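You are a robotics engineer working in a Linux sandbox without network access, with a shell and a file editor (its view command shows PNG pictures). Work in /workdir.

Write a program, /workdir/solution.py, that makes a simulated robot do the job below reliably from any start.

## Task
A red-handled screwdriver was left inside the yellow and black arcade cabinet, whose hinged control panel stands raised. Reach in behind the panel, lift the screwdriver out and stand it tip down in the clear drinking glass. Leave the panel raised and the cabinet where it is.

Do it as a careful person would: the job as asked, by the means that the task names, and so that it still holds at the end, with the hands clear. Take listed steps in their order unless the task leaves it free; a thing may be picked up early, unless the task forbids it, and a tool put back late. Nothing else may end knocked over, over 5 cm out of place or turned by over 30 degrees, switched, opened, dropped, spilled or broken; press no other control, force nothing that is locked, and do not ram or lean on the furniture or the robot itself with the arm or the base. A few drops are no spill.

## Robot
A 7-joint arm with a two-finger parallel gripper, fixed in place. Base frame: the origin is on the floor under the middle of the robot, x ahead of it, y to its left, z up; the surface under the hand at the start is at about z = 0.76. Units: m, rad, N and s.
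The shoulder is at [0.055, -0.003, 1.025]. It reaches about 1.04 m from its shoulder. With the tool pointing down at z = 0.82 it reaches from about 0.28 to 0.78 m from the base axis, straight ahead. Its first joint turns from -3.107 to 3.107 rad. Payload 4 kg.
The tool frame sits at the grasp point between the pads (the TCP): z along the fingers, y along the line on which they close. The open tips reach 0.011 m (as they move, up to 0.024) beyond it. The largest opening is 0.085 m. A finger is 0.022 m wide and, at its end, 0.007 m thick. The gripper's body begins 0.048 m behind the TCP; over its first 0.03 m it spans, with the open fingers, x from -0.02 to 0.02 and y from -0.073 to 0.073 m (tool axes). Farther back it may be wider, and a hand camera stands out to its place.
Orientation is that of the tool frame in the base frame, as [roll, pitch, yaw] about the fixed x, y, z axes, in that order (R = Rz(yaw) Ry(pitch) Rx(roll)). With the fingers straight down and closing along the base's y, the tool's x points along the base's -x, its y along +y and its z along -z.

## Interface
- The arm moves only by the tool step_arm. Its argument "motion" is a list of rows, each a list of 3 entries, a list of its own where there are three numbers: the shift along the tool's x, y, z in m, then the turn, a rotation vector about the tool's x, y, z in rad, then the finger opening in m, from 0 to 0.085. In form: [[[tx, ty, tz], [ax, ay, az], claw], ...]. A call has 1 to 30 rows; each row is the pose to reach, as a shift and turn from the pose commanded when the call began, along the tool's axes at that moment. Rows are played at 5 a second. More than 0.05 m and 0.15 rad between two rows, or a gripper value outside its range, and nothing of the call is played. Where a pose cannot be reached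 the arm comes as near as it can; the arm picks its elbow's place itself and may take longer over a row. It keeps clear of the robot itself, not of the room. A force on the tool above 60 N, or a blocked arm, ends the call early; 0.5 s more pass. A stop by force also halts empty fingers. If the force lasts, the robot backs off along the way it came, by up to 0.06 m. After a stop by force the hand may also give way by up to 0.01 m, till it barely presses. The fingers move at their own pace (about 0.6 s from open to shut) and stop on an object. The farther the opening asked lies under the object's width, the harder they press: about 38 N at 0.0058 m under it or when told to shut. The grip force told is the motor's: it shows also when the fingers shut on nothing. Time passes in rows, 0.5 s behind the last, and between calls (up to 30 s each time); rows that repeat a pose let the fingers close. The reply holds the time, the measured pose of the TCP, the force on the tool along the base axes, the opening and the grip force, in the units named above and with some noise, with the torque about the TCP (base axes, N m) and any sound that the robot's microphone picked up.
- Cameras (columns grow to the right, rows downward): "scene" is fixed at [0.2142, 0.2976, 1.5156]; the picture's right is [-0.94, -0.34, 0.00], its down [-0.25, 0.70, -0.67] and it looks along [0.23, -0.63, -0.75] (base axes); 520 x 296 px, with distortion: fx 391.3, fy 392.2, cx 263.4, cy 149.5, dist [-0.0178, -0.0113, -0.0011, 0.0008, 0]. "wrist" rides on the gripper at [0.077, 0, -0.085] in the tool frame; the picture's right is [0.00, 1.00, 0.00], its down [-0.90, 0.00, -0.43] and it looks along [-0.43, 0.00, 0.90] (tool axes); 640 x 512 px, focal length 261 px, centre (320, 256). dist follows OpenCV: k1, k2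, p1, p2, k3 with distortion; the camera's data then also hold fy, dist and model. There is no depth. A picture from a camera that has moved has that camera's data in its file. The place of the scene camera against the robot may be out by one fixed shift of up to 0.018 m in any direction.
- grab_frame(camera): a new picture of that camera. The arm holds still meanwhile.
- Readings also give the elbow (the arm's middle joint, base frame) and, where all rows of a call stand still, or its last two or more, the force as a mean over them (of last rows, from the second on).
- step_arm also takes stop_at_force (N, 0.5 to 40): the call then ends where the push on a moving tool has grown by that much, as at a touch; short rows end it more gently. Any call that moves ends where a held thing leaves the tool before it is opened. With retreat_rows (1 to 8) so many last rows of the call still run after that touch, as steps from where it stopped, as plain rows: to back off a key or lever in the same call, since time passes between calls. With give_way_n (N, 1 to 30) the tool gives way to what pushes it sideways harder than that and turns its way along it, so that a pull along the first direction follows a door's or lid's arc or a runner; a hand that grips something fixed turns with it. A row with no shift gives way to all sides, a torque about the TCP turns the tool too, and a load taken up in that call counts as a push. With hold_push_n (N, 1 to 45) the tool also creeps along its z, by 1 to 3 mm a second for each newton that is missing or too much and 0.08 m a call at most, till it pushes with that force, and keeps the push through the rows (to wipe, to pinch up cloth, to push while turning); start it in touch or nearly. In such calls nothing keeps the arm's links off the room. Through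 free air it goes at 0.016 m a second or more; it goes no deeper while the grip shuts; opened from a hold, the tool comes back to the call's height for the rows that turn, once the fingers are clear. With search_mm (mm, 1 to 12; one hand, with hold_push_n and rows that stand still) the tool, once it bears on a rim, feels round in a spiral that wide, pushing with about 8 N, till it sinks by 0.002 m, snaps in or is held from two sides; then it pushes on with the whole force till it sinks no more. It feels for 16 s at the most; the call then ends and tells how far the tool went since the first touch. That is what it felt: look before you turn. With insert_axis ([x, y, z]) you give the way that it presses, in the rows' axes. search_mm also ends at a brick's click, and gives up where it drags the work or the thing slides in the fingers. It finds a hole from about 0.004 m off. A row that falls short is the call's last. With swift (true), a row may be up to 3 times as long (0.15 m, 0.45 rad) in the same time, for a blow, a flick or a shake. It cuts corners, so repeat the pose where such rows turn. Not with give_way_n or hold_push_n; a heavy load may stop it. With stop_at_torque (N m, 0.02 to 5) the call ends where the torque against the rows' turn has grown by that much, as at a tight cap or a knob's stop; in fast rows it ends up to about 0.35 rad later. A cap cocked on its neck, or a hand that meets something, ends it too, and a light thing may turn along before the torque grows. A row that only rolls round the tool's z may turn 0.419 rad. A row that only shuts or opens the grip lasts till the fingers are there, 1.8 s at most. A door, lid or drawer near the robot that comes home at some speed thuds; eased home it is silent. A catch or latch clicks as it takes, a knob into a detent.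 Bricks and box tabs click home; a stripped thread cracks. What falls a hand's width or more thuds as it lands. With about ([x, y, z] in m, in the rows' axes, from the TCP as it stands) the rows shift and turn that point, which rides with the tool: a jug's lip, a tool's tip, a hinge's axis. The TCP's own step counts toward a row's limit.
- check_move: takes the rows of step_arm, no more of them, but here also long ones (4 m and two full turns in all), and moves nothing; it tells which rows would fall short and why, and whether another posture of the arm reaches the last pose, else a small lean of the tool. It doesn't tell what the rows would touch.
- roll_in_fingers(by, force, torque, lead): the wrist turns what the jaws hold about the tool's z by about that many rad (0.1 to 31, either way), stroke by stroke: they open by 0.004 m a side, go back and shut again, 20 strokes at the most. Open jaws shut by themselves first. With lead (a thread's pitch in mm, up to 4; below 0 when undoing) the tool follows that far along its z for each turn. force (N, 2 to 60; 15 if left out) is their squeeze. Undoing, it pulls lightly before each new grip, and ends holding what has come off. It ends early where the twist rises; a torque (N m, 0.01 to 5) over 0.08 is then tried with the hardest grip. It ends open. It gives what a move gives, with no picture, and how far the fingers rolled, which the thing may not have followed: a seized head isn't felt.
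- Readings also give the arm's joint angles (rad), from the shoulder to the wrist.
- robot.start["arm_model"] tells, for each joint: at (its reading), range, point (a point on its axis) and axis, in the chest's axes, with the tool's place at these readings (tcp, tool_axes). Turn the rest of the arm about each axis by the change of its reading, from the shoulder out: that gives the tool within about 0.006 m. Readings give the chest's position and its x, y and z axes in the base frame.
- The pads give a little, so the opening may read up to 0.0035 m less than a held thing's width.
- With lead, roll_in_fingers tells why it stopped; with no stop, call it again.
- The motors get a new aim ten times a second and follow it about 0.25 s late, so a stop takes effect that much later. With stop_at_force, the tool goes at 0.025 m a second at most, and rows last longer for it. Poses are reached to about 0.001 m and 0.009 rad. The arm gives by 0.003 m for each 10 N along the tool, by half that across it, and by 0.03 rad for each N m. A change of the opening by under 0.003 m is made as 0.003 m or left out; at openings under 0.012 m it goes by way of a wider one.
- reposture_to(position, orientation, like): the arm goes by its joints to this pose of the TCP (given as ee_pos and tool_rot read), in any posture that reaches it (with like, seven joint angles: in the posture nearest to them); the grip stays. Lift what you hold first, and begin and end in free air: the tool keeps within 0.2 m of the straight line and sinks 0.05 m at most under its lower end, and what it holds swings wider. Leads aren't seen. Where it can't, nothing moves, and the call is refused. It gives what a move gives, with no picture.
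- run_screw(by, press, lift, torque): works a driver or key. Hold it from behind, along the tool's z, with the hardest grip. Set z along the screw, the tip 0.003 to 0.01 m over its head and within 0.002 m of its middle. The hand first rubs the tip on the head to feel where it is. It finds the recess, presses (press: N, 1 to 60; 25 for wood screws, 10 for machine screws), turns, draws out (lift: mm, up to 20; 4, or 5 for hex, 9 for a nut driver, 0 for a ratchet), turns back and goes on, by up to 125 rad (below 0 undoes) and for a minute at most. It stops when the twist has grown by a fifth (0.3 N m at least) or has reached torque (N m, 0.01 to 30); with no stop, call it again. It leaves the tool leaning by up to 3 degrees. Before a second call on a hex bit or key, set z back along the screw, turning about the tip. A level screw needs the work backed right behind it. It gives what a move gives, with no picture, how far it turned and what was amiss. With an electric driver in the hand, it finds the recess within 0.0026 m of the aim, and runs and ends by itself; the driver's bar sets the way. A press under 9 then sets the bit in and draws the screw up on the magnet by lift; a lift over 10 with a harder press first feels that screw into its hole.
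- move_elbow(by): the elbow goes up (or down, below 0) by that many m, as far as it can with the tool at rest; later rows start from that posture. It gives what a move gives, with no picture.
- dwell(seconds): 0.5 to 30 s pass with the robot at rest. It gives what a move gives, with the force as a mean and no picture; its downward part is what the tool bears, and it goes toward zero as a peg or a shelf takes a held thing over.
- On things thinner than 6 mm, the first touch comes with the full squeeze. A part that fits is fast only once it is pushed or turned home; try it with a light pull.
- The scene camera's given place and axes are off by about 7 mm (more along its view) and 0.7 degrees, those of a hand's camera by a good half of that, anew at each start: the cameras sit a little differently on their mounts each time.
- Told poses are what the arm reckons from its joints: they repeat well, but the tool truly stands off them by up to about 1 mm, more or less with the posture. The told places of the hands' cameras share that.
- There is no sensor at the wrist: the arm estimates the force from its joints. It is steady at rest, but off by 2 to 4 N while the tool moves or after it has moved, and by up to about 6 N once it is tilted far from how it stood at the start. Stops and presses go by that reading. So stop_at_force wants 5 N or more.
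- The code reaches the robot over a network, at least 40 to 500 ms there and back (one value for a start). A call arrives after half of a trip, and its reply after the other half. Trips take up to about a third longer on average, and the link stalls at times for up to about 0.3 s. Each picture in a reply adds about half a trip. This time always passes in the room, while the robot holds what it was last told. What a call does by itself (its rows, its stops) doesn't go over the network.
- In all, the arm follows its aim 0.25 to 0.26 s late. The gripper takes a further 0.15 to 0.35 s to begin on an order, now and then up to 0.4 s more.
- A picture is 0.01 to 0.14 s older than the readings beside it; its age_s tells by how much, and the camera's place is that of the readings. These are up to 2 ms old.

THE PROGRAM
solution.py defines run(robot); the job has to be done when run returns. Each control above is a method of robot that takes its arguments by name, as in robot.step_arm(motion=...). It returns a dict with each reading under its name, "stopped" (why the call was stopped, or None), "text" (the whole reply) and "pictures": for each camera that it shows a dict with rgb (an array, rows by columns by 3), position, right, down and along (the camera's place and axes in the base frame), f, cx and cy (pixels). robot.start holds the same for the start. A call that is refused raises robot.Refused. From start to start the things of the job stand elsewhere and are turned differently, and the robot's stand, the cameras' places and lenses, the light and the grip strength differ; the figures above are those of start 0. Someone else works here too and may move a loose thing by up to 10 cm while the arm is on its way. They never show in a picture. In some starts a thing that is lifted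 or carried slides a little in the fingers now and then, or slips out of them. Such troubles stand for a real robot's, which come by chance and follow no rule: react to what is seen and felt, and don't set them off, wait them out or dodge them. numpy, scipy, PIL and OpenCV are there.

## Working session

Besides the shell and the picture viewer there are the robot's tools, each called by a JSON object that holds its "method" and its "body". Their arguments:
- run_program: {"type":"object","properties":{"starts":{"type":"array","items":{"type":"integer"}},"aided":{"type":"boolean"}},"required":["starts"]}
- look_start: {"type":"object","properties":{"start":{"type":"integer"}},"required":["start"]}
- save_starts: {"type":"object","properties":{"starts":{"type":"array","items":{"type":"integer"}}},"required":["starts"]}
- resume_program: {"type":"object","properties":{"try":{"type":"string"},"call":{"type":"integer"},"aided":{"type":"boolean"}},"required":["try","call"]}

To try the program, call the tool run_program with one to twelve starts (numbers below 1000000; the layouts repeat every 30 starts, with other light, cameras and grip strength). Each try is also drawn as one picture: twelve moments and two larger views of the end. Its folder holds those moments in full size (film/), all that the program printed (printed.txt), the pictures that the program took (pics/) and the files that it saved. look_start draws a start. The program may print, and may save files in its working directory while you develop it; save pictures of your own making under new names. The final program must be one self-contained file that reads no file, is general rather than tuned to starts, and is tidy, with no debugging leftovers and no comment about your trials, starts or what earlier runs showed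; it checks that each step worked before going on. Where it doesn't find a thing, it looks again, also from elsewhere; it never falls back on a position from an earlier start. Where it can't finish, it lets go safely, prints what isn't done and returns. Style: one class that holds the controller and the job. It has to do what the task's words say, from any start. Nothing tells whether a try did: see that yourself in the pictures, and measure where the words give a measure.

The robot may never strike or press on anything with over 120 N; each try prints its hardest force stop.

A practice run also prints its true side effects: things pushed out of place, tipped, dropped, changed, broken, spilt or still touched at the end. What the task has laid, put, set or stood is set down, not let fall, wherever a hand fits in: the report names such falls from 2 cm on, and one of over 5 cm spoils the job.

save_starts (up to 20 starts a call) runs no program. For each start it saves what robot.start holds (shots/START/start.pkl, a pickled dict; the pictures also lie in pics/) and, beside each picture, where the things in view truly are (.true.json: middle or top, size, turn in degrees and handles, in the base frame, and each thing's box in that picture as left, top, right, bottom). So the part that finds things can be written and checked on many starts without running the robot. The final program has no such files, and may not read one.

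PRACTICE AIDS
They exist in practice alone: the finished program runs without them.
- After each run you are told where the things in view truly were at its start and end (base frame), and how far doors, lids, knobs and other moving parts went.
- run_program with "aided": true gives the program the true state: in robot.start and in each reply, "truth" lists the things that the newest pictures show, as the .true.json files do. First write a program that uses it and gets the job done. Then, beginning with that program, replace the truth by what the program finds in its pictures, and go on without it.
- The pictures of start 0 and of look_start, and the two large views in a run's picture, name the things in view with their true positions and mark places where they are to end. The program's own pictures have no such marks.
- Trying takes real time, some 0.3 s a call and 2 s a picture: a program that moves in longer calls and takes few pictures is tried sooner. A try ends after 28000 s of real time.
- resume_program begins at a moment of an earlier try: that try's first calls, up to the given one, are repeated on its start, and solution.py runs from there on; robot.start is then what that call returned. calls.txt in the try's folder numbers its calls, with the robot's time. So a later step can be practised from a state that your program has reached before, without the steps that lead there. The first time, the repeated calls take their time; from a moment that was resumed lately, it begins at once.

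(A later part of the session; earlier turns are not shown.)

View /workdir/dev/scenes0.png

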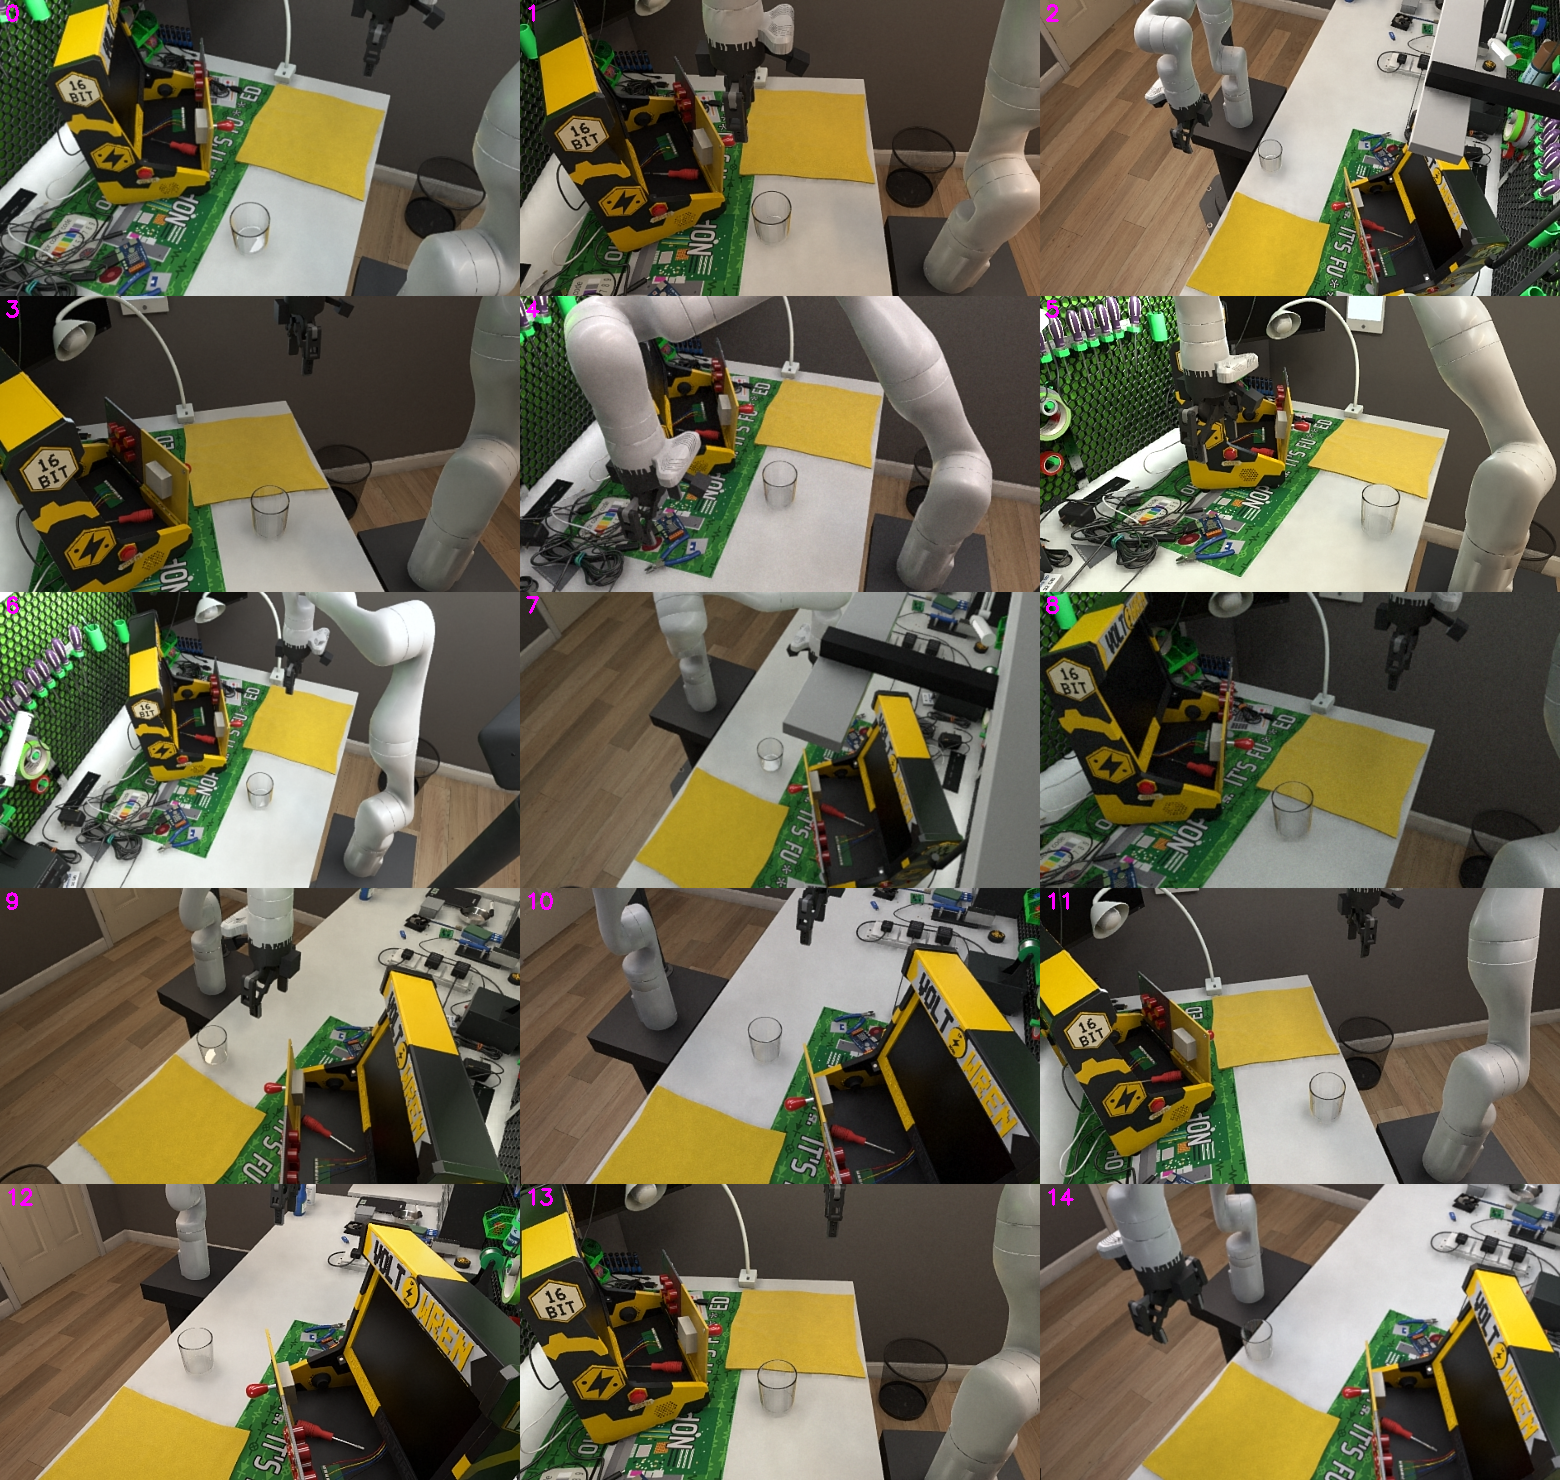

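View /workdir/dev/scenes1.png

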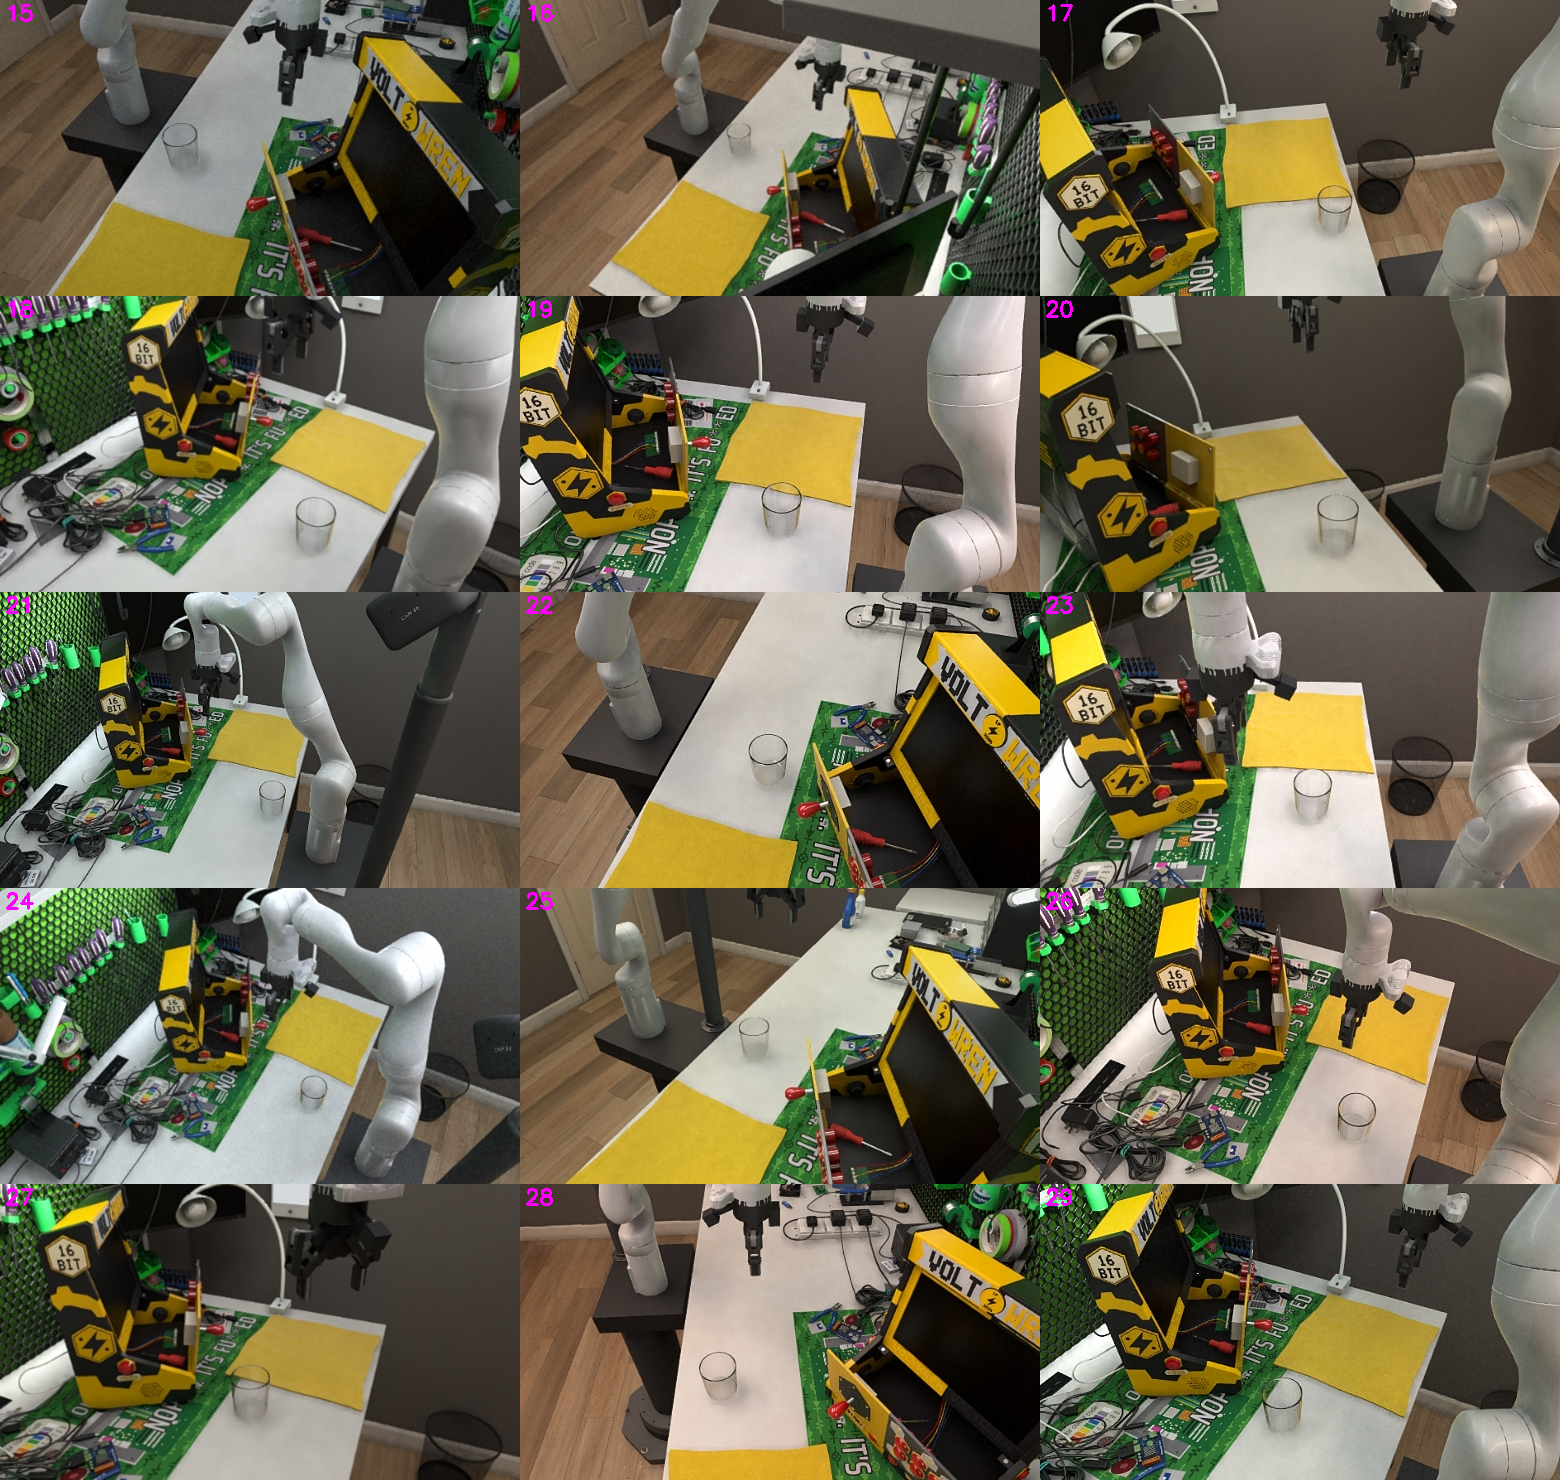

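View /workdir/dev/wr0.png

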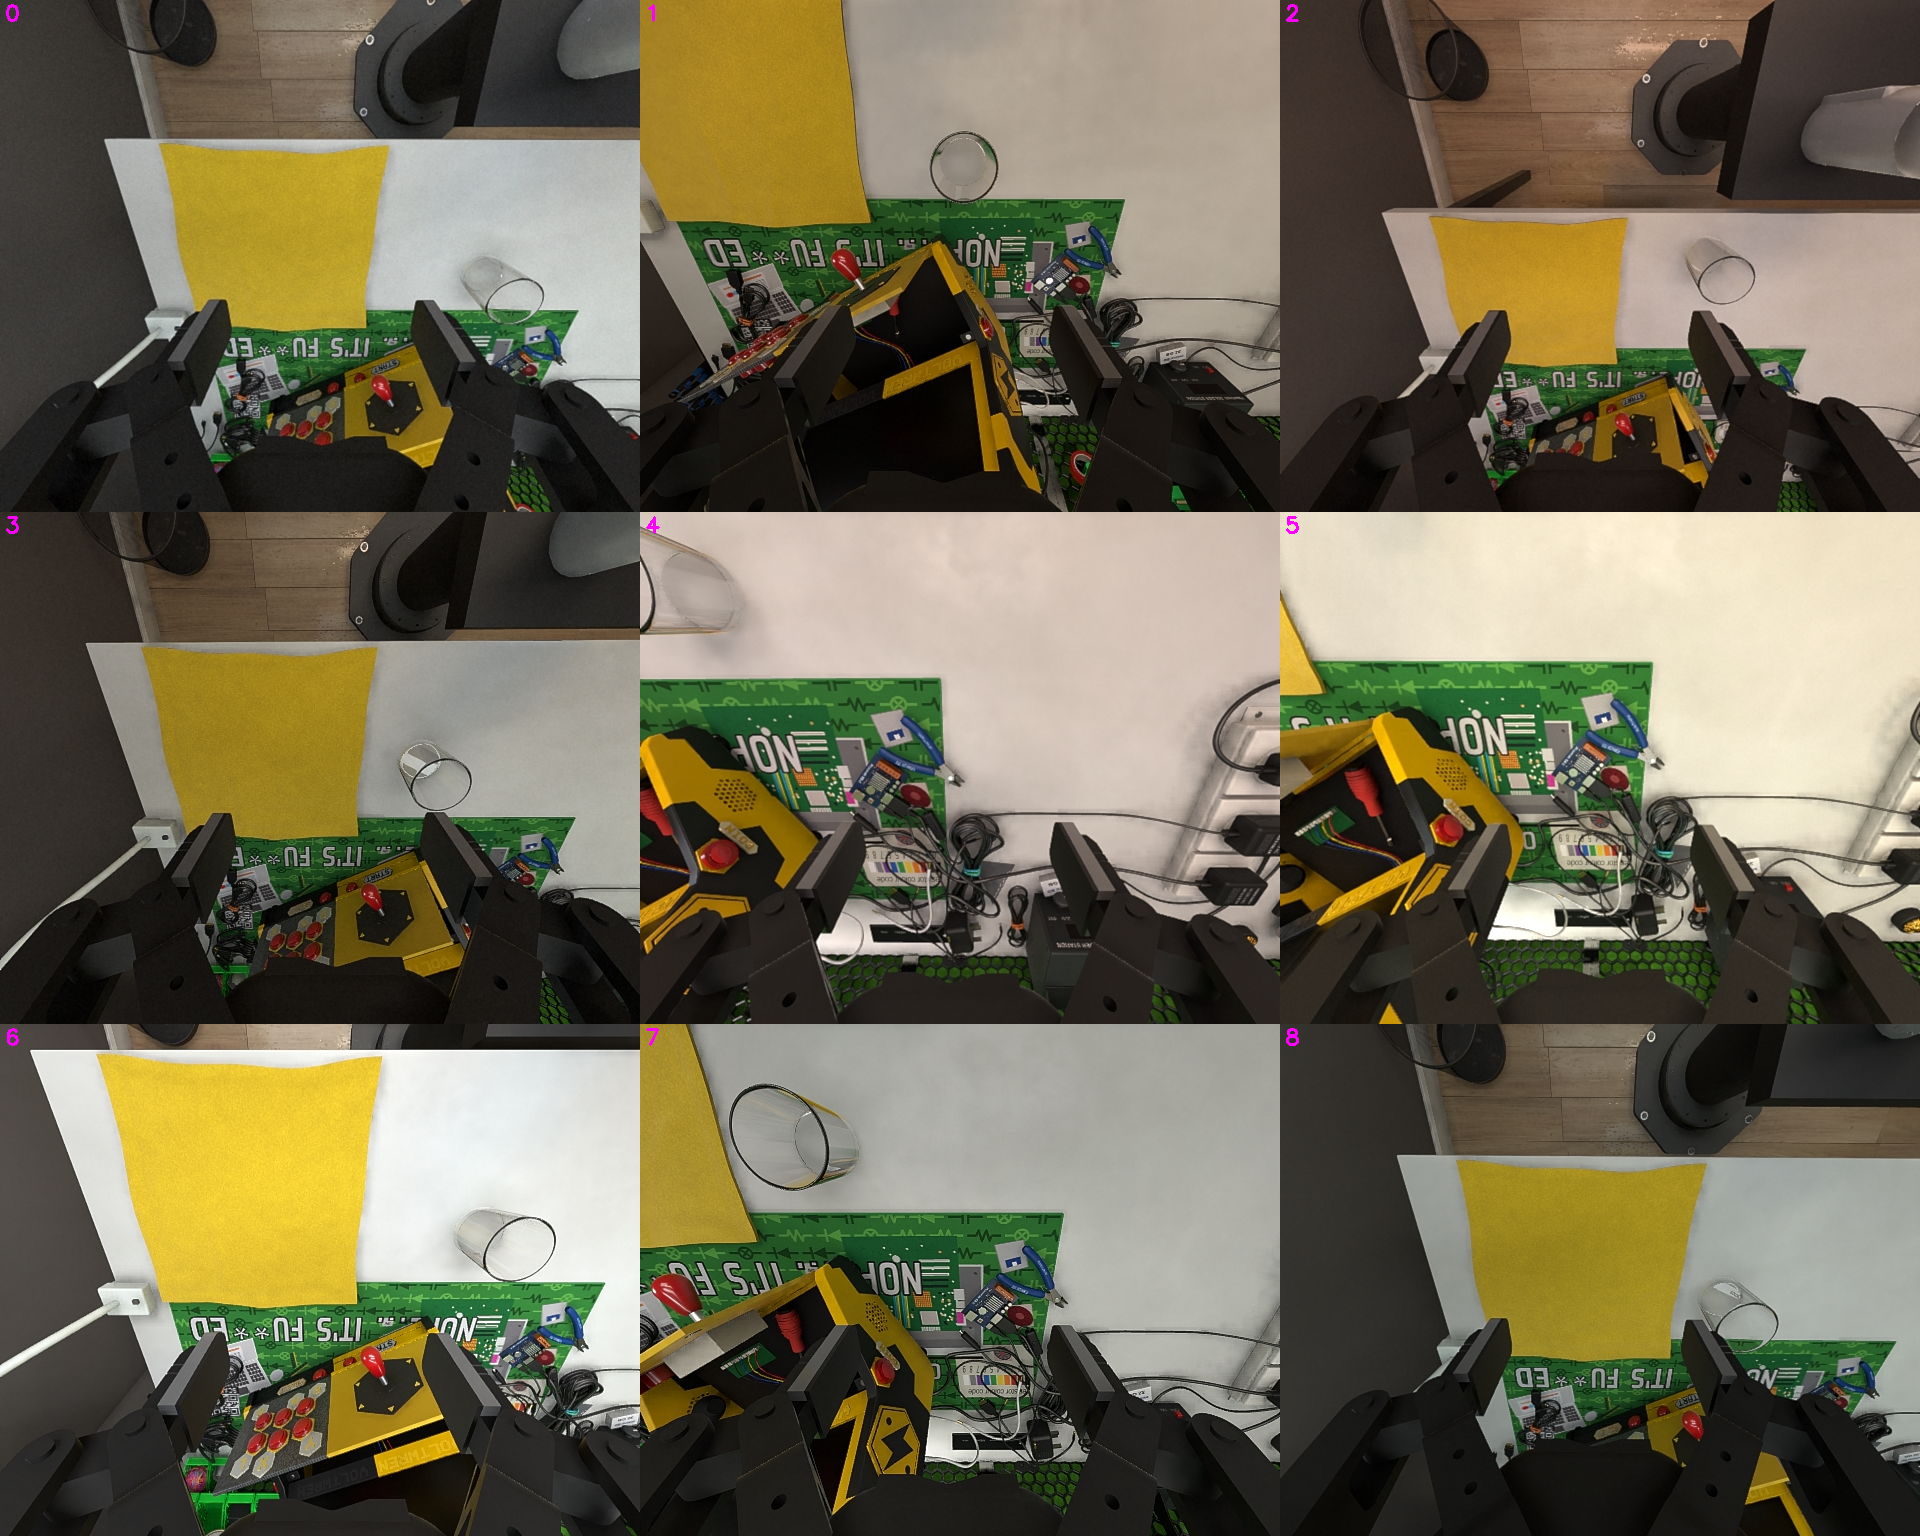

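```bash
cd /workdir; python3 -c "
import json
for i in (1,6,7,9,25,27):
  for t in json.load(open(f'shots/{i}/pics/000_scene.true.json'))['things']: 
    if i in(1,25,27) or 'button' in t['name']: print(i,t)
" | cut -c1-330
python3 -c "
import pickle,cv2,numpy as np
a=[cv2.resize(pickle.load(open(f'/workdir/shots/{i}/start.pkl','rb'))['pictures']['scene']['rgb'][y:y+h,x:x+w],None,fx=3,fy=3,interpolation=cv2.INTER_CUBIC) for i,x,y,w,h in ((13,0,0,260,296),(12,230,0,260,296))]
cv2.imwrite('/workdir/dev/z.png',np.hstack(a)[...,::-1])
"
```

```text
1 {'name': 'red nut driver', 'centre': [0.661, -0.186, 0.793], 'size': [0.025, 0.025, 0.134], 'yaw': -90.0, 'tilt': 87, 'foot_top_z': [0.776, 0.811], 'box': [124, 168, 182, 180]}
1 {'name': 'beaker', 'top': [0.419, -0.066, 0.772], 'size': [0.049, 0.049], 'yaw': 11.0}
1 {'name': 'joystick', 'centre': [0.526, -0.205, 0.888], 'handles': [[0.519, -0.209, 0.887]], 'moves': 'turns', 'axis': [-0.5, 0.87, 0.0], 'pivot': [0.567, -0.182, 0.897], 'now': -0.9, 'shut_open': [0.0, -12.0], 'box': [201, 135, 216, 147]}
1 {'name': 'coin button', 'centre': [0.629, -0.03, 0.875], 'handles': [[0.627, -0.027, 0.875]], 'moves': 'slides', 'axis': [0.5, -0.87, 0.0], 'now': -0.0, 'shut_open': [0.0, 0.003], 'box': [134, 207, 145, 216]}
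1 {'name': 'rinsing glass', 'centre': [0.419, -0.066, 0.806], 'size': [0.08, 0.078, 0.092], 'yaw': 11.0, 'tilt': 0, 'foot_top_z': [0.76, 0.852], 'box': [231, 191, 272, 246]}
1 {'name': 'arcade control panel', 'centre': [0.601, -0.251, 0.893], 'moves': 'turns', 'axis': [0.5, -0.87, 0.0], 'pivot': [0.616, -0.251, 0.821], 'now': 75.0, 'shut_open': [0.0, 75.0], 'box': [152, 56, 205, 193]}
1 {'name': 'screen link lead', 'centre': [0.736, 0.014, 0.988], 'corners': [[0.734, 0.033, 0.987], [0.733, 0.034, 0.979], [0.726, -0.014, 0.94], [0.733, -0.01, 0.94]], 'top_z': 1.04, 'box': [36, 163, 65, 211]}
1 {'name': 'y button', 'centre': [0.609, -0.298, 0.914], 'handles': [[0.607, -0.3, 0.914]], 'moves': 'slides', 'axis': [0.86, 0.49, 0.16], 'now': -0.0, 'shut_open': [0.0, 0.003]}
1 {'name': 'arcade cabinet', 'centre': [0.709, -0.197, 0.959], 'size': [0.357, 0.23, 0.398], 'yaw': -60.0, 'tilt': 0, 'foot_top_z': [0.76, 1.157], 'box': [9, -3, 206, 253]}
1 {'name': 'b button', 'centre': [0.616, -0.296, 0.876], 'handles': [[0.613, -0.298, 0.876]], 'moves': 'slides', 'axis': [0.86, 0.49, 0.16], 'now': -0.0, 'shut_open': [0.0, 0.003]}
1 {'name': 'x button', 'centre': [0.628, -0.331, 0.918], 'handles': [[0.625, -0.333, 0.918]], 'moves': 'slides', 'axis': [0.86, 0.49, 0.16], 'now': -0.0, 'shut_open': [0.0, 0.003]}
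1 {'name': 'a button', 'centre': [0.634, -0.329, 0.881], 'handles': [[0.631, -0.331, 0.88]], 'moves': 'slides', 'axis': [0.86, 0.49, 0.16], 'now': -0.0, 'shut_open': [0.0, 0.003]}
1 {'name': 'l button', 'centre': [0.648, -0.363, 0.91], 'handles': [[0.645, -0.365, 0.91]], 'moves': 'slides', 'axis': [0.86, 0.49, 0.16], 'now': -0.0, 'shut_open': [0.0, 0.003]}
1 {'name': 'circuit board', 'centre': [0.609, 0.098, 0.769], 'size': [0.073, 0.014, 0.052], 'yaw': -38.0, 'tilt': 90, 'foot_top_z': [0.762, 0.776], 'box': [124, 280, 166, 301]}
1 {'name': 'thin white cable', 'centre': [0.768, 0.029, 0.865], 'corners': [[0.791, 0.08, 0.863], [0.791, 0.08, 0.866], [0.734, -0.027, 0.836], [0.734, -0.027, 0.897]], 'top_z': 0.898, 'box': [31, 209, 84, 266]}
1 {'name': 'blue nippers', 'centre': [0.582, 0.158, 0.767], 'size': [0.12, 0.039, 0.013], 'yaw': -129.0, 'tilt': 0, 'foot_top_z': [0.761, 0.773]}
6 {'name': 'y button', 'centre': [0.61, -0.348, 0.914], 'handles': [[0.607, -0.349, 0.914]], 'moves': 'slides', 'axis': [0.86, 0.49, 0.16], 'now': -0.0, 'shut_open': [0.0, 0.003]}
6 {'name': 'x button', 'centre': [0.628, -0.381, 0.918], 'handles': [[0.625, -0.383, 0.918]], 'moves': 'slides', 'axis': [0.86, 0.49, 0.16], 'now': -0.0, 'shut_open': [0.0, 0.003]}
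6 {'name': 'b button', 'centre': [0.616, -0.346, 0.876], 'handles': [[0.613, -0.348, 0.876]], 'moves': 'slides', 'axis': [0.86, 0.49, 0.16], 'now': -0.0, 'shut_open': [0.0, 0.003]}
6 {'name': 'a button', 'centre': [0.634, -0.379, 0.881], 'handles': [[0.631, -0.381, 0.88]], 'moves': 'slides', 'axis': [0.86, 0.49, 0.16], 'now': -0.0, 'shut_open': [0.0, 0.003]}
6 {'name': 'l button', 'centre': [0.648, -0.413, 0.91], 'handles': [[0.645, -0.414, 0.91]], 'moves': 'slides', 'axis': [0.86, 0.49, 0.16], 'now': -0.0, 'shut_open': [0.0, 0.003]}
6 {'name': 'start button', 'centre': [0.596, -0.276, 0.811], 'handles': [[0.593, -0.277, 0.811]], 'moves': 'slides', 'axis': [0.87, 0.5, 0.0], 'now': -0.0, 'shut_open': [0.0, 0.003]}
6 {'name': 'r button', 'centre': [0.654, -0.411, 0.872], 'handles': [[0.651, -0.413, 0.872]], 'moves': 'slides', 'axis': [0.86, 0.49, 0.16], 'now': -0.0, 'shut_open': [0.0, 0.003]}
6 {'name': 'select button', 'centre': [0.625, -0.325, 0.811], 'handles': [[0.622, -0.327, 0.811]], 'moves': 'slides', 'axis': [0.87, 0.5, 0.0], 'now': -0.0, 'shut_open': [0.0, 0.003]}
6 {'name': 'coin button', 'centre': [0.629, -0.08, 0.875], 'handles': [[0.627, -0.077, 0.875]], 'moves': 'slides', 'axis': [0.5, -0.87, 0.0], 'now': -0.0, 'shut_open': [0.0, 0.003], 'box': [179, 167, 186, 171]}
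7 {'name': 'coin button', 'centre': [0.629, -0.08, 0.875], 'handles': [[0.627, -0.077, 0.875]], 'moves': 'slides', 'axis': [0.5, -0.87, 0.0], 'now': -0.0, 'shut_open': [0.0, 0.003]}
9 {'name': 'y button', 'centre': [0.609, -0.398, 0.914], 'handles': [[0.607, -0.4, 0.914]], 'moves': 'slides', 'axis': [0.86, 0.49, 0.16], 'now': -0.0, 'shut_open': [0.0, 0.003]}
9 {'name': 'coin button', 'centre': [0.629, -0.13, 0.875], 'handles': [[0.627, -0.127, 0.875]], 'moves': 'slides', 'axis': [0.5, -0.87, 0.0], 'now': -0.0, 'shut_open': [0.0, 0.003]}
9 {'name': 'x button', 'centre': [0.628, -0.431, 0.918], 'handles': [[0.625, -0.433, 0.918]], 'moves': 'slides', 'axis': [0.86, 0.49, 0.16], 'now': -0.0, 'shut_open': [0.0, 0.003]}
9 {'name': 'a button', 'centre': [0.634, -0.429, 0.881], 'handles': [[0.631, -0.431, 0.88]], 'moves': 'slides', 'axis': [0.86, 0.49, 0.16], 'now': -0.0, 'shut_open': [0.0, 0.003]}
9 {'name': 'l button', 'centre': [0.648, -0.463, 0.91], 'handles': [[0.645, -0.465, 0.91]], 'moves': 'slides', 'axis': [0.86, 0.49, 0.16], 'now': -0.0, 'shut_open': [0.0, 0.003]}
9 {'name': 'r button', 'centre': [0.654, -0.462, 0.872], 'handles': [[0.651, -0.463, 0.872]], 'moves': 'slides', 'axis': [0.86, 0.49, 0.16], 'now': -0.0, 'shut_open': [0.0, 0.003]}
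25 {'name': 'red nut driver', 'centre': [0.186, 0.711, 0.793], 'size': [0.025, 0.025, 0.134], 'yaw': 0.0, 'tilt': 87, 'foot_top_z': [0.776, 0.811], 'box': [308, 235, 372, 269]}
25 {'name': 'beaker', 'top': [0.018, 0.365, 0.772], 'size': [0.049, 0.049], 'yaw': 49.0}
25 {'name': 'rinsing glass', 'centre': [0.018, 0.365, 0.806], 'size': [0.08, 0.078, 0.092], 'yaw': 49.0, 'tilt': 0, 'foot_top_z': [0.76, 0.852], 'box': [219, 129, 249, 173]}
25 {'name': 'nippers handle', 'centre': [-0.167, 0.603, 0.767], 'moves': 'turns', 'axis': [0.0, 0.0, 1.0], 'pivot': [-0.196, 0.647, 0.767], 'now': -0.0, 'shut_open': [0.0, 14.0], 'box': [324, 147, 363, 154]}
25 {'name': 'coin button', 'centre': [0.03, 0.679, 0.875], 'handles': [[0.027, 0.677, 0.875]], 'moves': 'slides', 'axis': [0.87, 0.5, 0.0], 'now': -0.0, 'shut_open': [0.0, 0.003]}
25 {'name': 'blue nippers', 'centre': [-0.158, 0.632, 0.767], 'size': [0.12, 0.039, 0.013], 'yaw': -39.0, 'tilt': 0, 'foot_top_z': [0.761, 0.773], 'box': [334, 146, 361, 164]}
25 {'name': 'circuit board', 'centre': [-0.098, 0.659, 0.769], 'size': [0.073, 0.014, 0.052], 'yaw': 52.0, 'tilt': 90, 'foot_top_z': [0.762, 0.776], 'box': [335, 159, 356, 172]}
27 {'name': 'red nut driver', 'centre': [0.775, 0.442, 0.793], 'size': [0.025, 0.025, 0.134], 'yaw': -45.0, 'tilt': 87, 'foot_top_z': [0.776, 0.811], 'box': [140, 168, 188, 183]}
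27 {'name': 'beaker', 'top': [0.549, 0.307, 0.772], 'size': [0.049, 0.049], 'yaw': -110.0}
27 {'name': 'rinsing glass', 'centre': [0.549, 0.307, 0.806], 'size': [0.08, 0.078, 0.092], 'yaw': -110.0, 'tilt': 0, 'foot_top_z': [0.76, 0.852], 'box': [230, 181, 270, 239]}
27 {'name': 'joystick', 'centre': [0.694, 0.333, 0.888], 'handles': [[0.692, 0.325, 0.887]], 'moves': 'turns', 'axis': [-0.97, 0.26, 0.0], 'pivot': [0.706, 0.379, 0.897], 'now': -0.9, 'shut_open': [0.0, -12.0], 'box': [200, 140, 224, 152]}
27 {'name': 'arcade control panel', 'centre': [0.779, 0.354, 0.893], 'moves': 'turns', 'axis': [0.97, -0.26, 0.0], 'pivot': [0.79, 0.365, 0.821], 'now': 75.0, 'shut_open': [0.0, 75.0], 'box': [184, 75, 201, 193]}
27 {'name': 'coin button', 'centre': [0.642, 0.529, 0.875], 'handles': [[0.638, 0.531, 0.875]], 'moves': 'slides', 'axis': [0.97, -0.26, 0.0], 'now': -0.0, 'shut_open': [0.0, 0.003], 'box': [121, 180, 132, 189]}
27 {'name': 'microfibre cloth', 'centre': [0.69, 0.092, 0.763], 'corners': [[0.915, 0.087, 0.765], [0.688, 0.317, 0.767], [0.453, 0.095, 0.763], [0.681, -0.135, 0.764]], 'top_z': 0.768, 'own_corners': [[0.453, 0.095, 0.763], [0.681, -0.135, 0.764], [0.915, 0.087, 0.765], [0.688, 0.317, 0.767]], 'lies_open': 1.0, 'box': [224, 130
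```

View /workdir/dev/z.png

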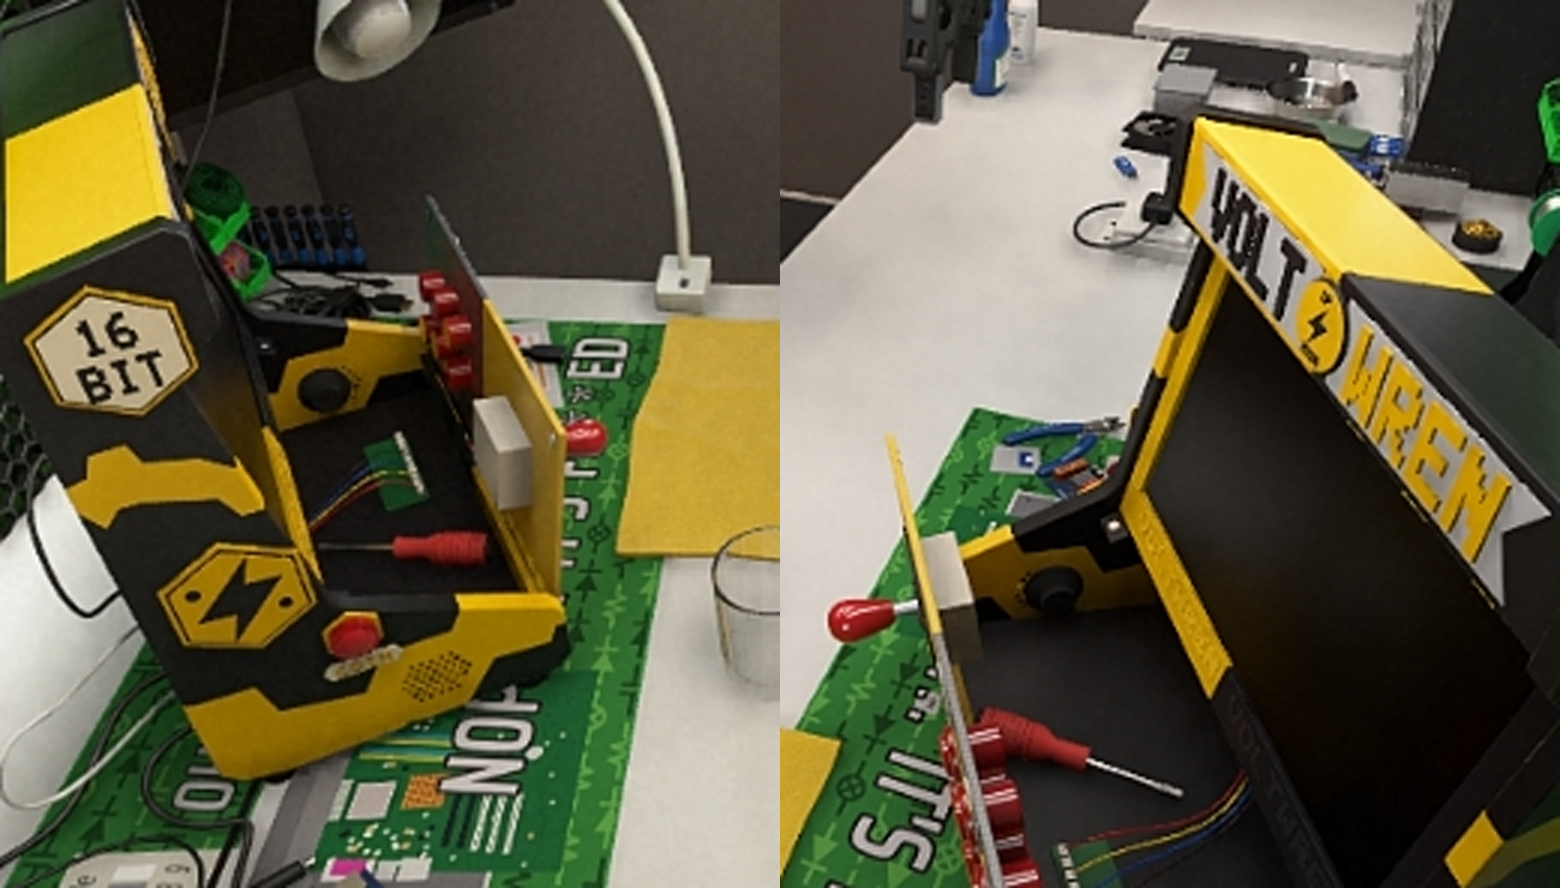

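```bash
cd /workdir; cat > dev/base.py <<'E'
import numpy as np, pickle
from scipy.spatial.transform import Rotation as Rot
class Arm:
    def __init__(s, robot):
        s.r=robot; s.last=robot.start; s.sync(); s.claw=0.085; s.shots=[]
    def sync(s):
        s.p=np.array(s.last['ee_pos'],float); s.R=Rot.from_euler('xyz',s.last['tool_rot']).as_matrix()
    def goto(s,p,R,claw=None,step=0.045,turn=0.14,**kw):
        if claw is not None: s.claw=claw
        p=np.array(p,float)
        while True:
            d=s.R.T@(p-s.p); w=Rot.from_matrix(s.R.T@R).as_rotvec()
            n=max(1,int(np.ceil(max(np.linalg.norm(d)/step,np.linalg.norm(w)/turn))))
            m=min(n,20)
            rows=[[(d*k/n).tolist(),(w*k/n).tolist(),s.claw] for k in range(1,m+1)]
            s.last=s.r.step_arm(motion=rows,**kw)
            if s.last['stopped']:
                print('STOP',s.last['text']); s.sync(); return False
            s.p=s.p+s.R@d*m/n; s.R=s.R@Rot.from_rotvec(w*m/n).as_matrix()
            e=np.linalg.norm(s.p-s.last['ee_pos'])
            if e>0.006: print('short',e,s.last['text']); s.sync(); return False
            if m==n: return True
    def shot(s,cam='wrist'):
        r=s.r.grab_frame(camera=cam); s.last=r
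        s.shots.append({k:v for k,v in r.items()}); 
        print('shot',len(s.shots)-1,cam,r['t'],r['ee_pos'],r['joint angles'],r['elbow'],r['ft_force'])
        return r
    def save(s): pickle.dump(s.shots,open('shots.pkl','wb'))
def frame(z,x):
    z=np.array(z,float); z/=np.linalg.norm(z); x=np.array(x,float); x=x-z*(x@z); x/=np.linalg.norm(x)
    return np.column_stack([x,np.cross(z,x),z])
E
cat dev/base.py > solution.py; cat >> solution.py <<'E'
def run(robot):
    a=Arm(robot)
    O=np.array([0.616,-0.301,0]); U=np.array([0.866,0.5,0]); V=np.array([-0.5,0.866,0]); Z=np.array([0,0,1.])
    C=lambda u,v,z:O+u*U+v*V+z*Z
    D=lambda u,v,z:u*U+v*V+z*Z
    print(robot.start.keys())
    a.goto([0.35,-0.2,1.1],frame(-Z,[-1,0,0])); print(a.last['text']); print(a.last.keys(), a.last.get('pictures',{}).keys())
    a.goto([0.35,-0.2,1.1],frame(-Z,[0,-1,0])); a.shot(); a.shot('scene')
    a.goto([0.35,-0.2,1.1],frame(-Z,[1,0,0])); a.shot(); a.shot('scene')
    # from the front
    a.goto(C(-0.2,0.05,1.1),frame(D(1,0,-1),D(1,0,0))); a.shot(); a.shot('scene')
    a.goto(C(-0.1,0.05,1.08),frame(D(0.7,0,-1),D(1,0,0))); a.shot()
    a.goto(C(-0.04,0.05,1.05),frame(D(0.4,0,-1),D(1,0,0))); a.shot(); a.shot('scene')
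    a.goto(C(-0.04,-0.08,1.05),frame(D(0.4,0.2,-1),D(1,0,0))); a.shot()
    a.goto(C(-0.04,0.15,1.05),frame(D(0.4,-0.2,-1),D(1,0,0))); a.shot()
    a.goto(C(-0.04,0.25,1.05),frame(D(0.3,-0.6,-1),D(0.5,-1,0))); a.shot()
    a.goto(C(0.0,0.28,1.02),frame(D(0.1,-1.2,-1),D(0,-1,0))); a.shot()
    a.goto(C(0.0,0.33,1.0),frame(D(0.1,-3,-1),D(0,-1,0))); a.shot(); a.shot('scene')
    a.goto(C(-0.1,0.33,1.0),frame(D(1,-3,-1),D(0,-1,0))); a.shot()
    a.save()
E
```

```text
(no output)
```

{"method": "run_program", "body": {"starts": [0], "aided": true}}

```text
start 0: the program crashed; ended at 5 s after 3 calls; force stops 0; side effects: none; picture: runs/004_start0/film.png
truly, at the start (base frame, m): red nut driver middle [0.661, -0.236, 0.793], turned -90.0 degrees; beaker top [0.393, -0.07, 0.772], turned 62.0 degrees; microfibre cloth middle [0.352, -0.423, 0.763], its own corners [[0.188, -0.253, 0.763], [0.185, -0.577, 0.764], [0.508, -0.585, 0.765], [0.51, -0.262, 0.767]], 100% lying open; joystick middle [0.526, -0.255, 0.888], turned to -0.9 degrees (shut 0.0, open -12.0); y button middle [0.609, -0.348, 0.914], slid to -0.0 (shut 0.0, open 0.003); arcade control panel middle [0.601, -0.301, 0.893], turned to 75.0 degrees (shut 0.0, open 75.0); b button middle [0.616, -0.346, 0.876], slid to -0.0 (shut 0.0, open 0.003); rinsing glass middle [0.393, -0.07, 0.806], turned 62.0 degrees; a button middle [0.634, -0.379, 0.881], slid to -0.0 (shut 0.0, open 0.003); start button middle [0.596, -0.276, 0.811], slid to -0.0 (shut 0.0, open 0.003)
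truly, at the end (base frame, m): red nut driver middle [0.661, -0.236, 0.793], turned -90.0 degrees; joystick middle [0.526, -0.255, 0.888], turned to -0.9 degrees (shut 0.0, open -12.0); rinsing glass middle [0.393, -0.07, 0.806], turned 62.0 degrees; arcade control panel middle [0.601, -0.301, 0.893], turned to 75.0 degrees (shut 0.0, open 75.0); y button middle [0.609, -0.348, 0.914], slid to -0.0 (shut 0.0, open 0.003); b button middle [0.616, -0.346, 0.876], slid to -0.0 (shut 0.0, open 0.003); coin button middle [0.629, -0.08, 0.875], slid to -0.0 (shut 0.0, open 0.003); start button middle [0.596, -0.276, 0.811], slid to -0.0 (shut 0.0, open 0.003); a button middle [0.634, -0.379, 0.881], slid to -0.0 (shut 0.0, open 0.003); microfibre cloth middle [0.352, -0.423, 0.763], its own corners [[0.188, -0.253, 0.763], [0.185, -0.577, 0.764], [0.508, -0.585, 0.765], [0.51, -0.262, 0.767]], 100% lying open; select button middle [0.625, -0.325, 0.811], slid to -0.0 (shut 0.0, open 0.003); arcade cabinet middle [0.709, -0.247, 0.959], turned -60.0 degrees; screen link lead middle [0.736, -0.036, 0.988]
truly, parts that move: joystick turns from 0 (shut) to -12 (open) degrees: -0.9 at the start, -0.9 to -0.9 on the way, -0.9 at the end; y button slides from 0 (shut) to 3 (open) mm: -0 at the start, -0 to -0 on the way, -0 at the end; arcade control panel turns from 0 (shut) to 75 (open) degrees: 75 at the start, 75 to 75 on the way, 75 at the end; b button slides from 0 (shut) to 3 (open) mm: -0 at the start, -0 to -0 on the way, -0 at the end; a button slides from 0 (shut) to 3 (open) mm: -0 at the start, -0 to -0 on the way, -0 at the end; start button slides from 0 (shut) to 3 (open) mm: -0 at the start, -0 to -0 on the way, -0 at the end; coin button slides from 0 (shut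) to 3 (open) mm: -0 at the start, -0 to -0 on the way, -0 at the end; select button slides from 0 (shut) to 3 (open) mm: -0 at the start, -0 to -0 on the way, -0 at the end
dict_keys(['stopped', 'text', 't', 'ee_pos', 'tool_rot', 'ft_force', 'moment', 'opening', 'grasp_force', 'joint angles', 'elbow', 'chest position', 'chest axes', 'truth', 'pictures', 'arm_model'])
t: 1.7
ee_pos: [0.3495, -0.199, 1.0994]
tool_rot: [-3.14, -0.002, 3.142]
ft_force: [-0.3, -1.5, 0.0]
moment: [0.19, -0.13, 0.13]
opening: 0.0851
grasp_force: 0.0
joint angles: [-0.738, 0.098, -0.152, 1.585, 0.017, 1.461, -2.555]
elbow: [0.086, -0.0311, 1.444]
joints allow a turn about the tool's z of: [0.524, -6.283]
chest position: [0.0001, 0.0, 1.0248]
chest axes: [[1.0, 0.0001, 0.0], [-0.0001, 1.0, 0.0], [0.0, 0.0, 1.0]]
dict_keys(['stopped', 'text', 't', 'ee_pos', 'tool_rot', 'ft_force', 'moment', 'opening', 'grasp_force', 'joint angles', 'elbow', "joints allow a turn about the tool's z of", 'chest position', 'chest axes', 'truth', 'pictures']) dict_keys([])
Traceback (most recent call last):
  File "solution.py", line 39, in run
    a.goto([0.35,-0.2,1.1],frame(-Z,[0,-1,0])); a.shot(); a.shot('scene')
                                                ~~~~~~^^
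  File "solution.py", line 26, in shot
    print('shot',len(s.shots)-1,cam,r['t'],r['ee_pos'],r['joint angles'],r['elbow'],r['ft_force'])
                                    ~^^^^^
KeyError: 't'
```

```bash
cd /workdir; python3 - <<'E'
for f in ('dev/base.py','solution.py'):
    s=open(f).read()
    s=s.replace("r=s.r.grab_frame(camera=cam); s.last=r\n","g=s.r.grab_frame(camera=cam); r=dict(s.last); r.update(g)\n")
    s=s.replace("a.shot(); a.shot('scene')\n    a.goto([0.35,-0.2,1.1],frame(-Z,[1,0,0]))","print(robot.grab_frame(camera='wrist').keys()); a.shot(); a.shot('scene')\n    a.goto([0.35,-0.2,1.1],frame(-Z,[1,0,0]))")
    open(f,'w').write(s)
E
```

```text
(no output)
```

{"method": "run_program", "body": {"starts": [0], "aided": true}}

```text
start 0: the program ran to its end; ended at 28 s after 29 calls; force stops 0; side effects: none; picture: runs/005_start0/film.png
truly, at the start (base frame, m): red nut driver middle [0.661, -0.236, 0.793], turned -90.0 degrees; beaker top [0.393, -0.07, 0.772], turned 62.0 degrees; microfibre cloth middle [0.352, -0.423, 0.763], its own corners [[0.188, -0.253, 0.763], [0.185, -0.577, 0.764], [0.508, -0.585, 0.765], [0.51, -0.262, 0.767]], 100% lying open; joystick middle [0.526, -0.255, 0.888], turned to -0.9 degrees (shut 0.0, open -12.0); y button middle [0.609, -0.348, 0.914], slid to -0.0 (shut 0.0, open 0.003); arcade control panel middle [0.601, -0.301, 0.893], turned to 75.0 degrees (shut 0.0, open 75.0); b button middle [0.616, -0.346, 0.876], slid to -0.0 (shut 0.0, open 0.003); rinsing glass middle [0.393, -0.07, 0.806], turned 62.0 degrees; a button middle [0.634, -0.379, 0.881], slid to -0.0 (shut 0.0, open 0.003); start button middle [0.596, -0.276, 0.811], slid to -0.0 (shut 0.0, open 0.003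)
truly, at the end (base frame, m): red nut driver middle [0.661, -0.236, 0.793], turned -90.0 degrees; rinsing glass middle [0.393, -0.07, 0.806], turned 62.0 degrees; coin button middle [0.629, -0.08, 0.875], slid to -0.0 (shut 0.0, open 0.003); joystick middle [0.526, -0.255, 0.888], turned to -0.9 degrees (shut 0.0, open -12.0); nippers handle middle [0.553, 0.117, 0.767], turned to -0.0 degrees (shut 0.0, open 14.0); circuit board middle [0.609, 0.048, 0.769], turned -38.0 degrees; blue nippers middle [0.582, 0.108, 0.767], turned -129.0 degrees; screen link lead middle [0.736, -0.036, 0.988]; arcade control panel middle [0.601, -0.301, 0.893], turned to 75.0 degrees (shut 0.0, open 75.0); video plug middle [0.641, 0.075, 0.768], turned -38.0 degrees; board power plug middle [0.652, 0.059, 0.767], turned -38.0 degrees; barrel plug middle [0.669, 0.017, 0.767], turned -139.0 degrees; y button middle [0.609, -0.348, 0.914], slid to -0.0 (shut 0.0, open 0.003); board power lead middle [0.68, 0.104, 0.777]; b button middle [0.616, -0.346, 0.876], slid to -0.0 (shut 0.0, open 0.003); thin white cable middle [0.768, -0.021, 0.865]
truly, parts that move: joystick turns from 0 (shut) to -12 (open) degrees: -0.9 at the start, -0.9 to -0.9 on the way, -0.9 at the end; y button slides from 0 (shut) to 3 (open) mm: -0 at the start, -0 to -0 on the way, -0 at the end; arcade control panel turns from 0 (shut) to 75 (open) degrees: 75 at the start, 75 to 75 on the way, 75 at the end; b button slides from 0 (shut) to 3 (open) mm: -0 at the start, -0 to -0 on the way, -0 at the end; a button slides from 0 (shut) to 3 (open) mm: -0 at the start, -0 to -0 on the way, -0 at the end; start button slides from 0 (shut) to 3 (open) mm: -0 at the start, -0 to -0 on the way, -0 at the end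; coin button slides from 0 (shut) to 3 (open) mm: -0 at the start, -0 to -0 on the way, -0 at the end; select button slides from 0 (shut) to 3 (open) mm: -0 at the start, -0 to -0 on the way, -0 at the end
508, 1.319, -0.37, 1.236, 1.433] [0.1201, -0.193, 1.3938] [-0.8, -1.1, 1.5]
shot 7 wrist 13.4 [0.5561, -0.2768, 1.0496] [-0.925, 0.555, -0.405, 1.21, -0.136, 1.246, 1.15] [0.1871, -0.1789, 1.384] [-1.6, -1.7, 0.5]
shot 8 scene 13.4 [0.5561, -0.2768, 1.0496] [-0.925, 0.555, -0.405, 1.21, -0.136, 1.246, 1.15] [0.1871, -0.1789, 1.384] [-1.6, -1.7, 0.5]
short 0.02250573260305029 t: 16.3
ee_pos: [0.6101, -0.3708, 1.0495]
tool_rot: [-2.967, -0.368, 0.457]
ft_force: [-0.2, -0.6, 1.0]
moment: [0.12, 0.01, 0.16]
opening: 0.0851
grasp_force: 0.0
joint angles: [-0.789, 1.114, -0.337, 0.075, -0.113, 1.965, 1.082]
elbow: [0.321, -0.2709, 1.213]
out of reach, approached as far as the arm can: row 3 (row 3: joint 4 at its end (1 is at the shoulder); short by 0.022 m and 0.035 rad)
joints allow a turn about the tool's z of: [4.014, -1.92]
chest position: [0.0001, 0.0, 1.0248]
chest axes: [[1.0, 0.0, 0.0], [0.0, 1.0, 0.0], [0.0, 0.0, 1.0]]
shot 9 wrist 16.3 [0.6101, -0.3708, 1.0495] [-0.789, 1.114, -0.337, 0.075, -0.113, 1.965, 1.082] [0.321, -0.2709, 1.213] [-0.2, -0.6, 1.0]
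shot 10 wrist 19.4 [0.5059, -0.1914, 1.0497] [-0.916, 0.218, -0.436, 1.714, -0.168, 0.871, 1.152] [0.1091, -0.074, 1.4358] [-0.4, -3.4, -0.2]
shot 11 wrist 22.4 [0.4552, -0.1048, 1.05] [-1.011, -0.094, -0.867, 2.082, 0.312, 0.6, -0.667] [0.0301, 0.0341, 1.4429] [1.3, -0.6, 2.1]
shot 12 wrist 24.8 [0.4752, -0.0592, 1.0202] [-1.754, -0.517, -1.773, 2.112, 0.543, 0.543, -1.679] [0.0861, 0.2121, 1.388] [-0.5, 0.4, 1.0]
shot 13 wrist 26.1 [0.4499, -0.0157, 1.0005] [-1.559, -1.035, -1.744, 2.203, 0.506, 0.496, -2.011] [0.043, 0.365, 1.2341] [1.4, 0.5, 3.1]
shot 14 scene 26.1 [0.4499, -0.0157, 1.0005] [-1.559, -1.035, -1.744, 2.203, 0.506, 0.496, -2.011] [0.043, 0.365, 1.2341] [1.4, 0.5, 3.1]
short 0.038673924031574554 t: 28.1
ee_pos: [0.3979, -0.0459, 1.0004]
tool_rot: [-2.164, -0.93, -1.911]
ft_force: [-0.1, 0.7, 1.0]
moment: [-0.03, -0.07, 0.34]
opening: 0.0851
grasp_force: 0.1
joint angles: [-1.396, -1.073, -1.492, 2.527, 0.527, 0.096, -2.325]
elbow: [-0.0161, 0.365, 1.2201]
out of reach, approached as far as the arm can: row 4 (row 4: joint 4 at its end (1 is at the shoulder); short by 0.02 m and 0.14 rad)
joints allow a turn about the tool's z of: [2.618, -6.283]
chest position: [0.0001, 0.0, 1.0248]
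chest axes: [[1.0, 0.0, 0.0], [0.0, 1.0, 0.0], [0.0, 0.0, 1.0]]
shot 15 wrist 28.1 [0.3979, -0.0459, 1.0004] [-1.396, -1.073, -1.492, 2.527, 0.527, 0.096, -2.325] [-0.0161, 0.365, 1.2201] [-0.1, 0.7, 1.0]
```

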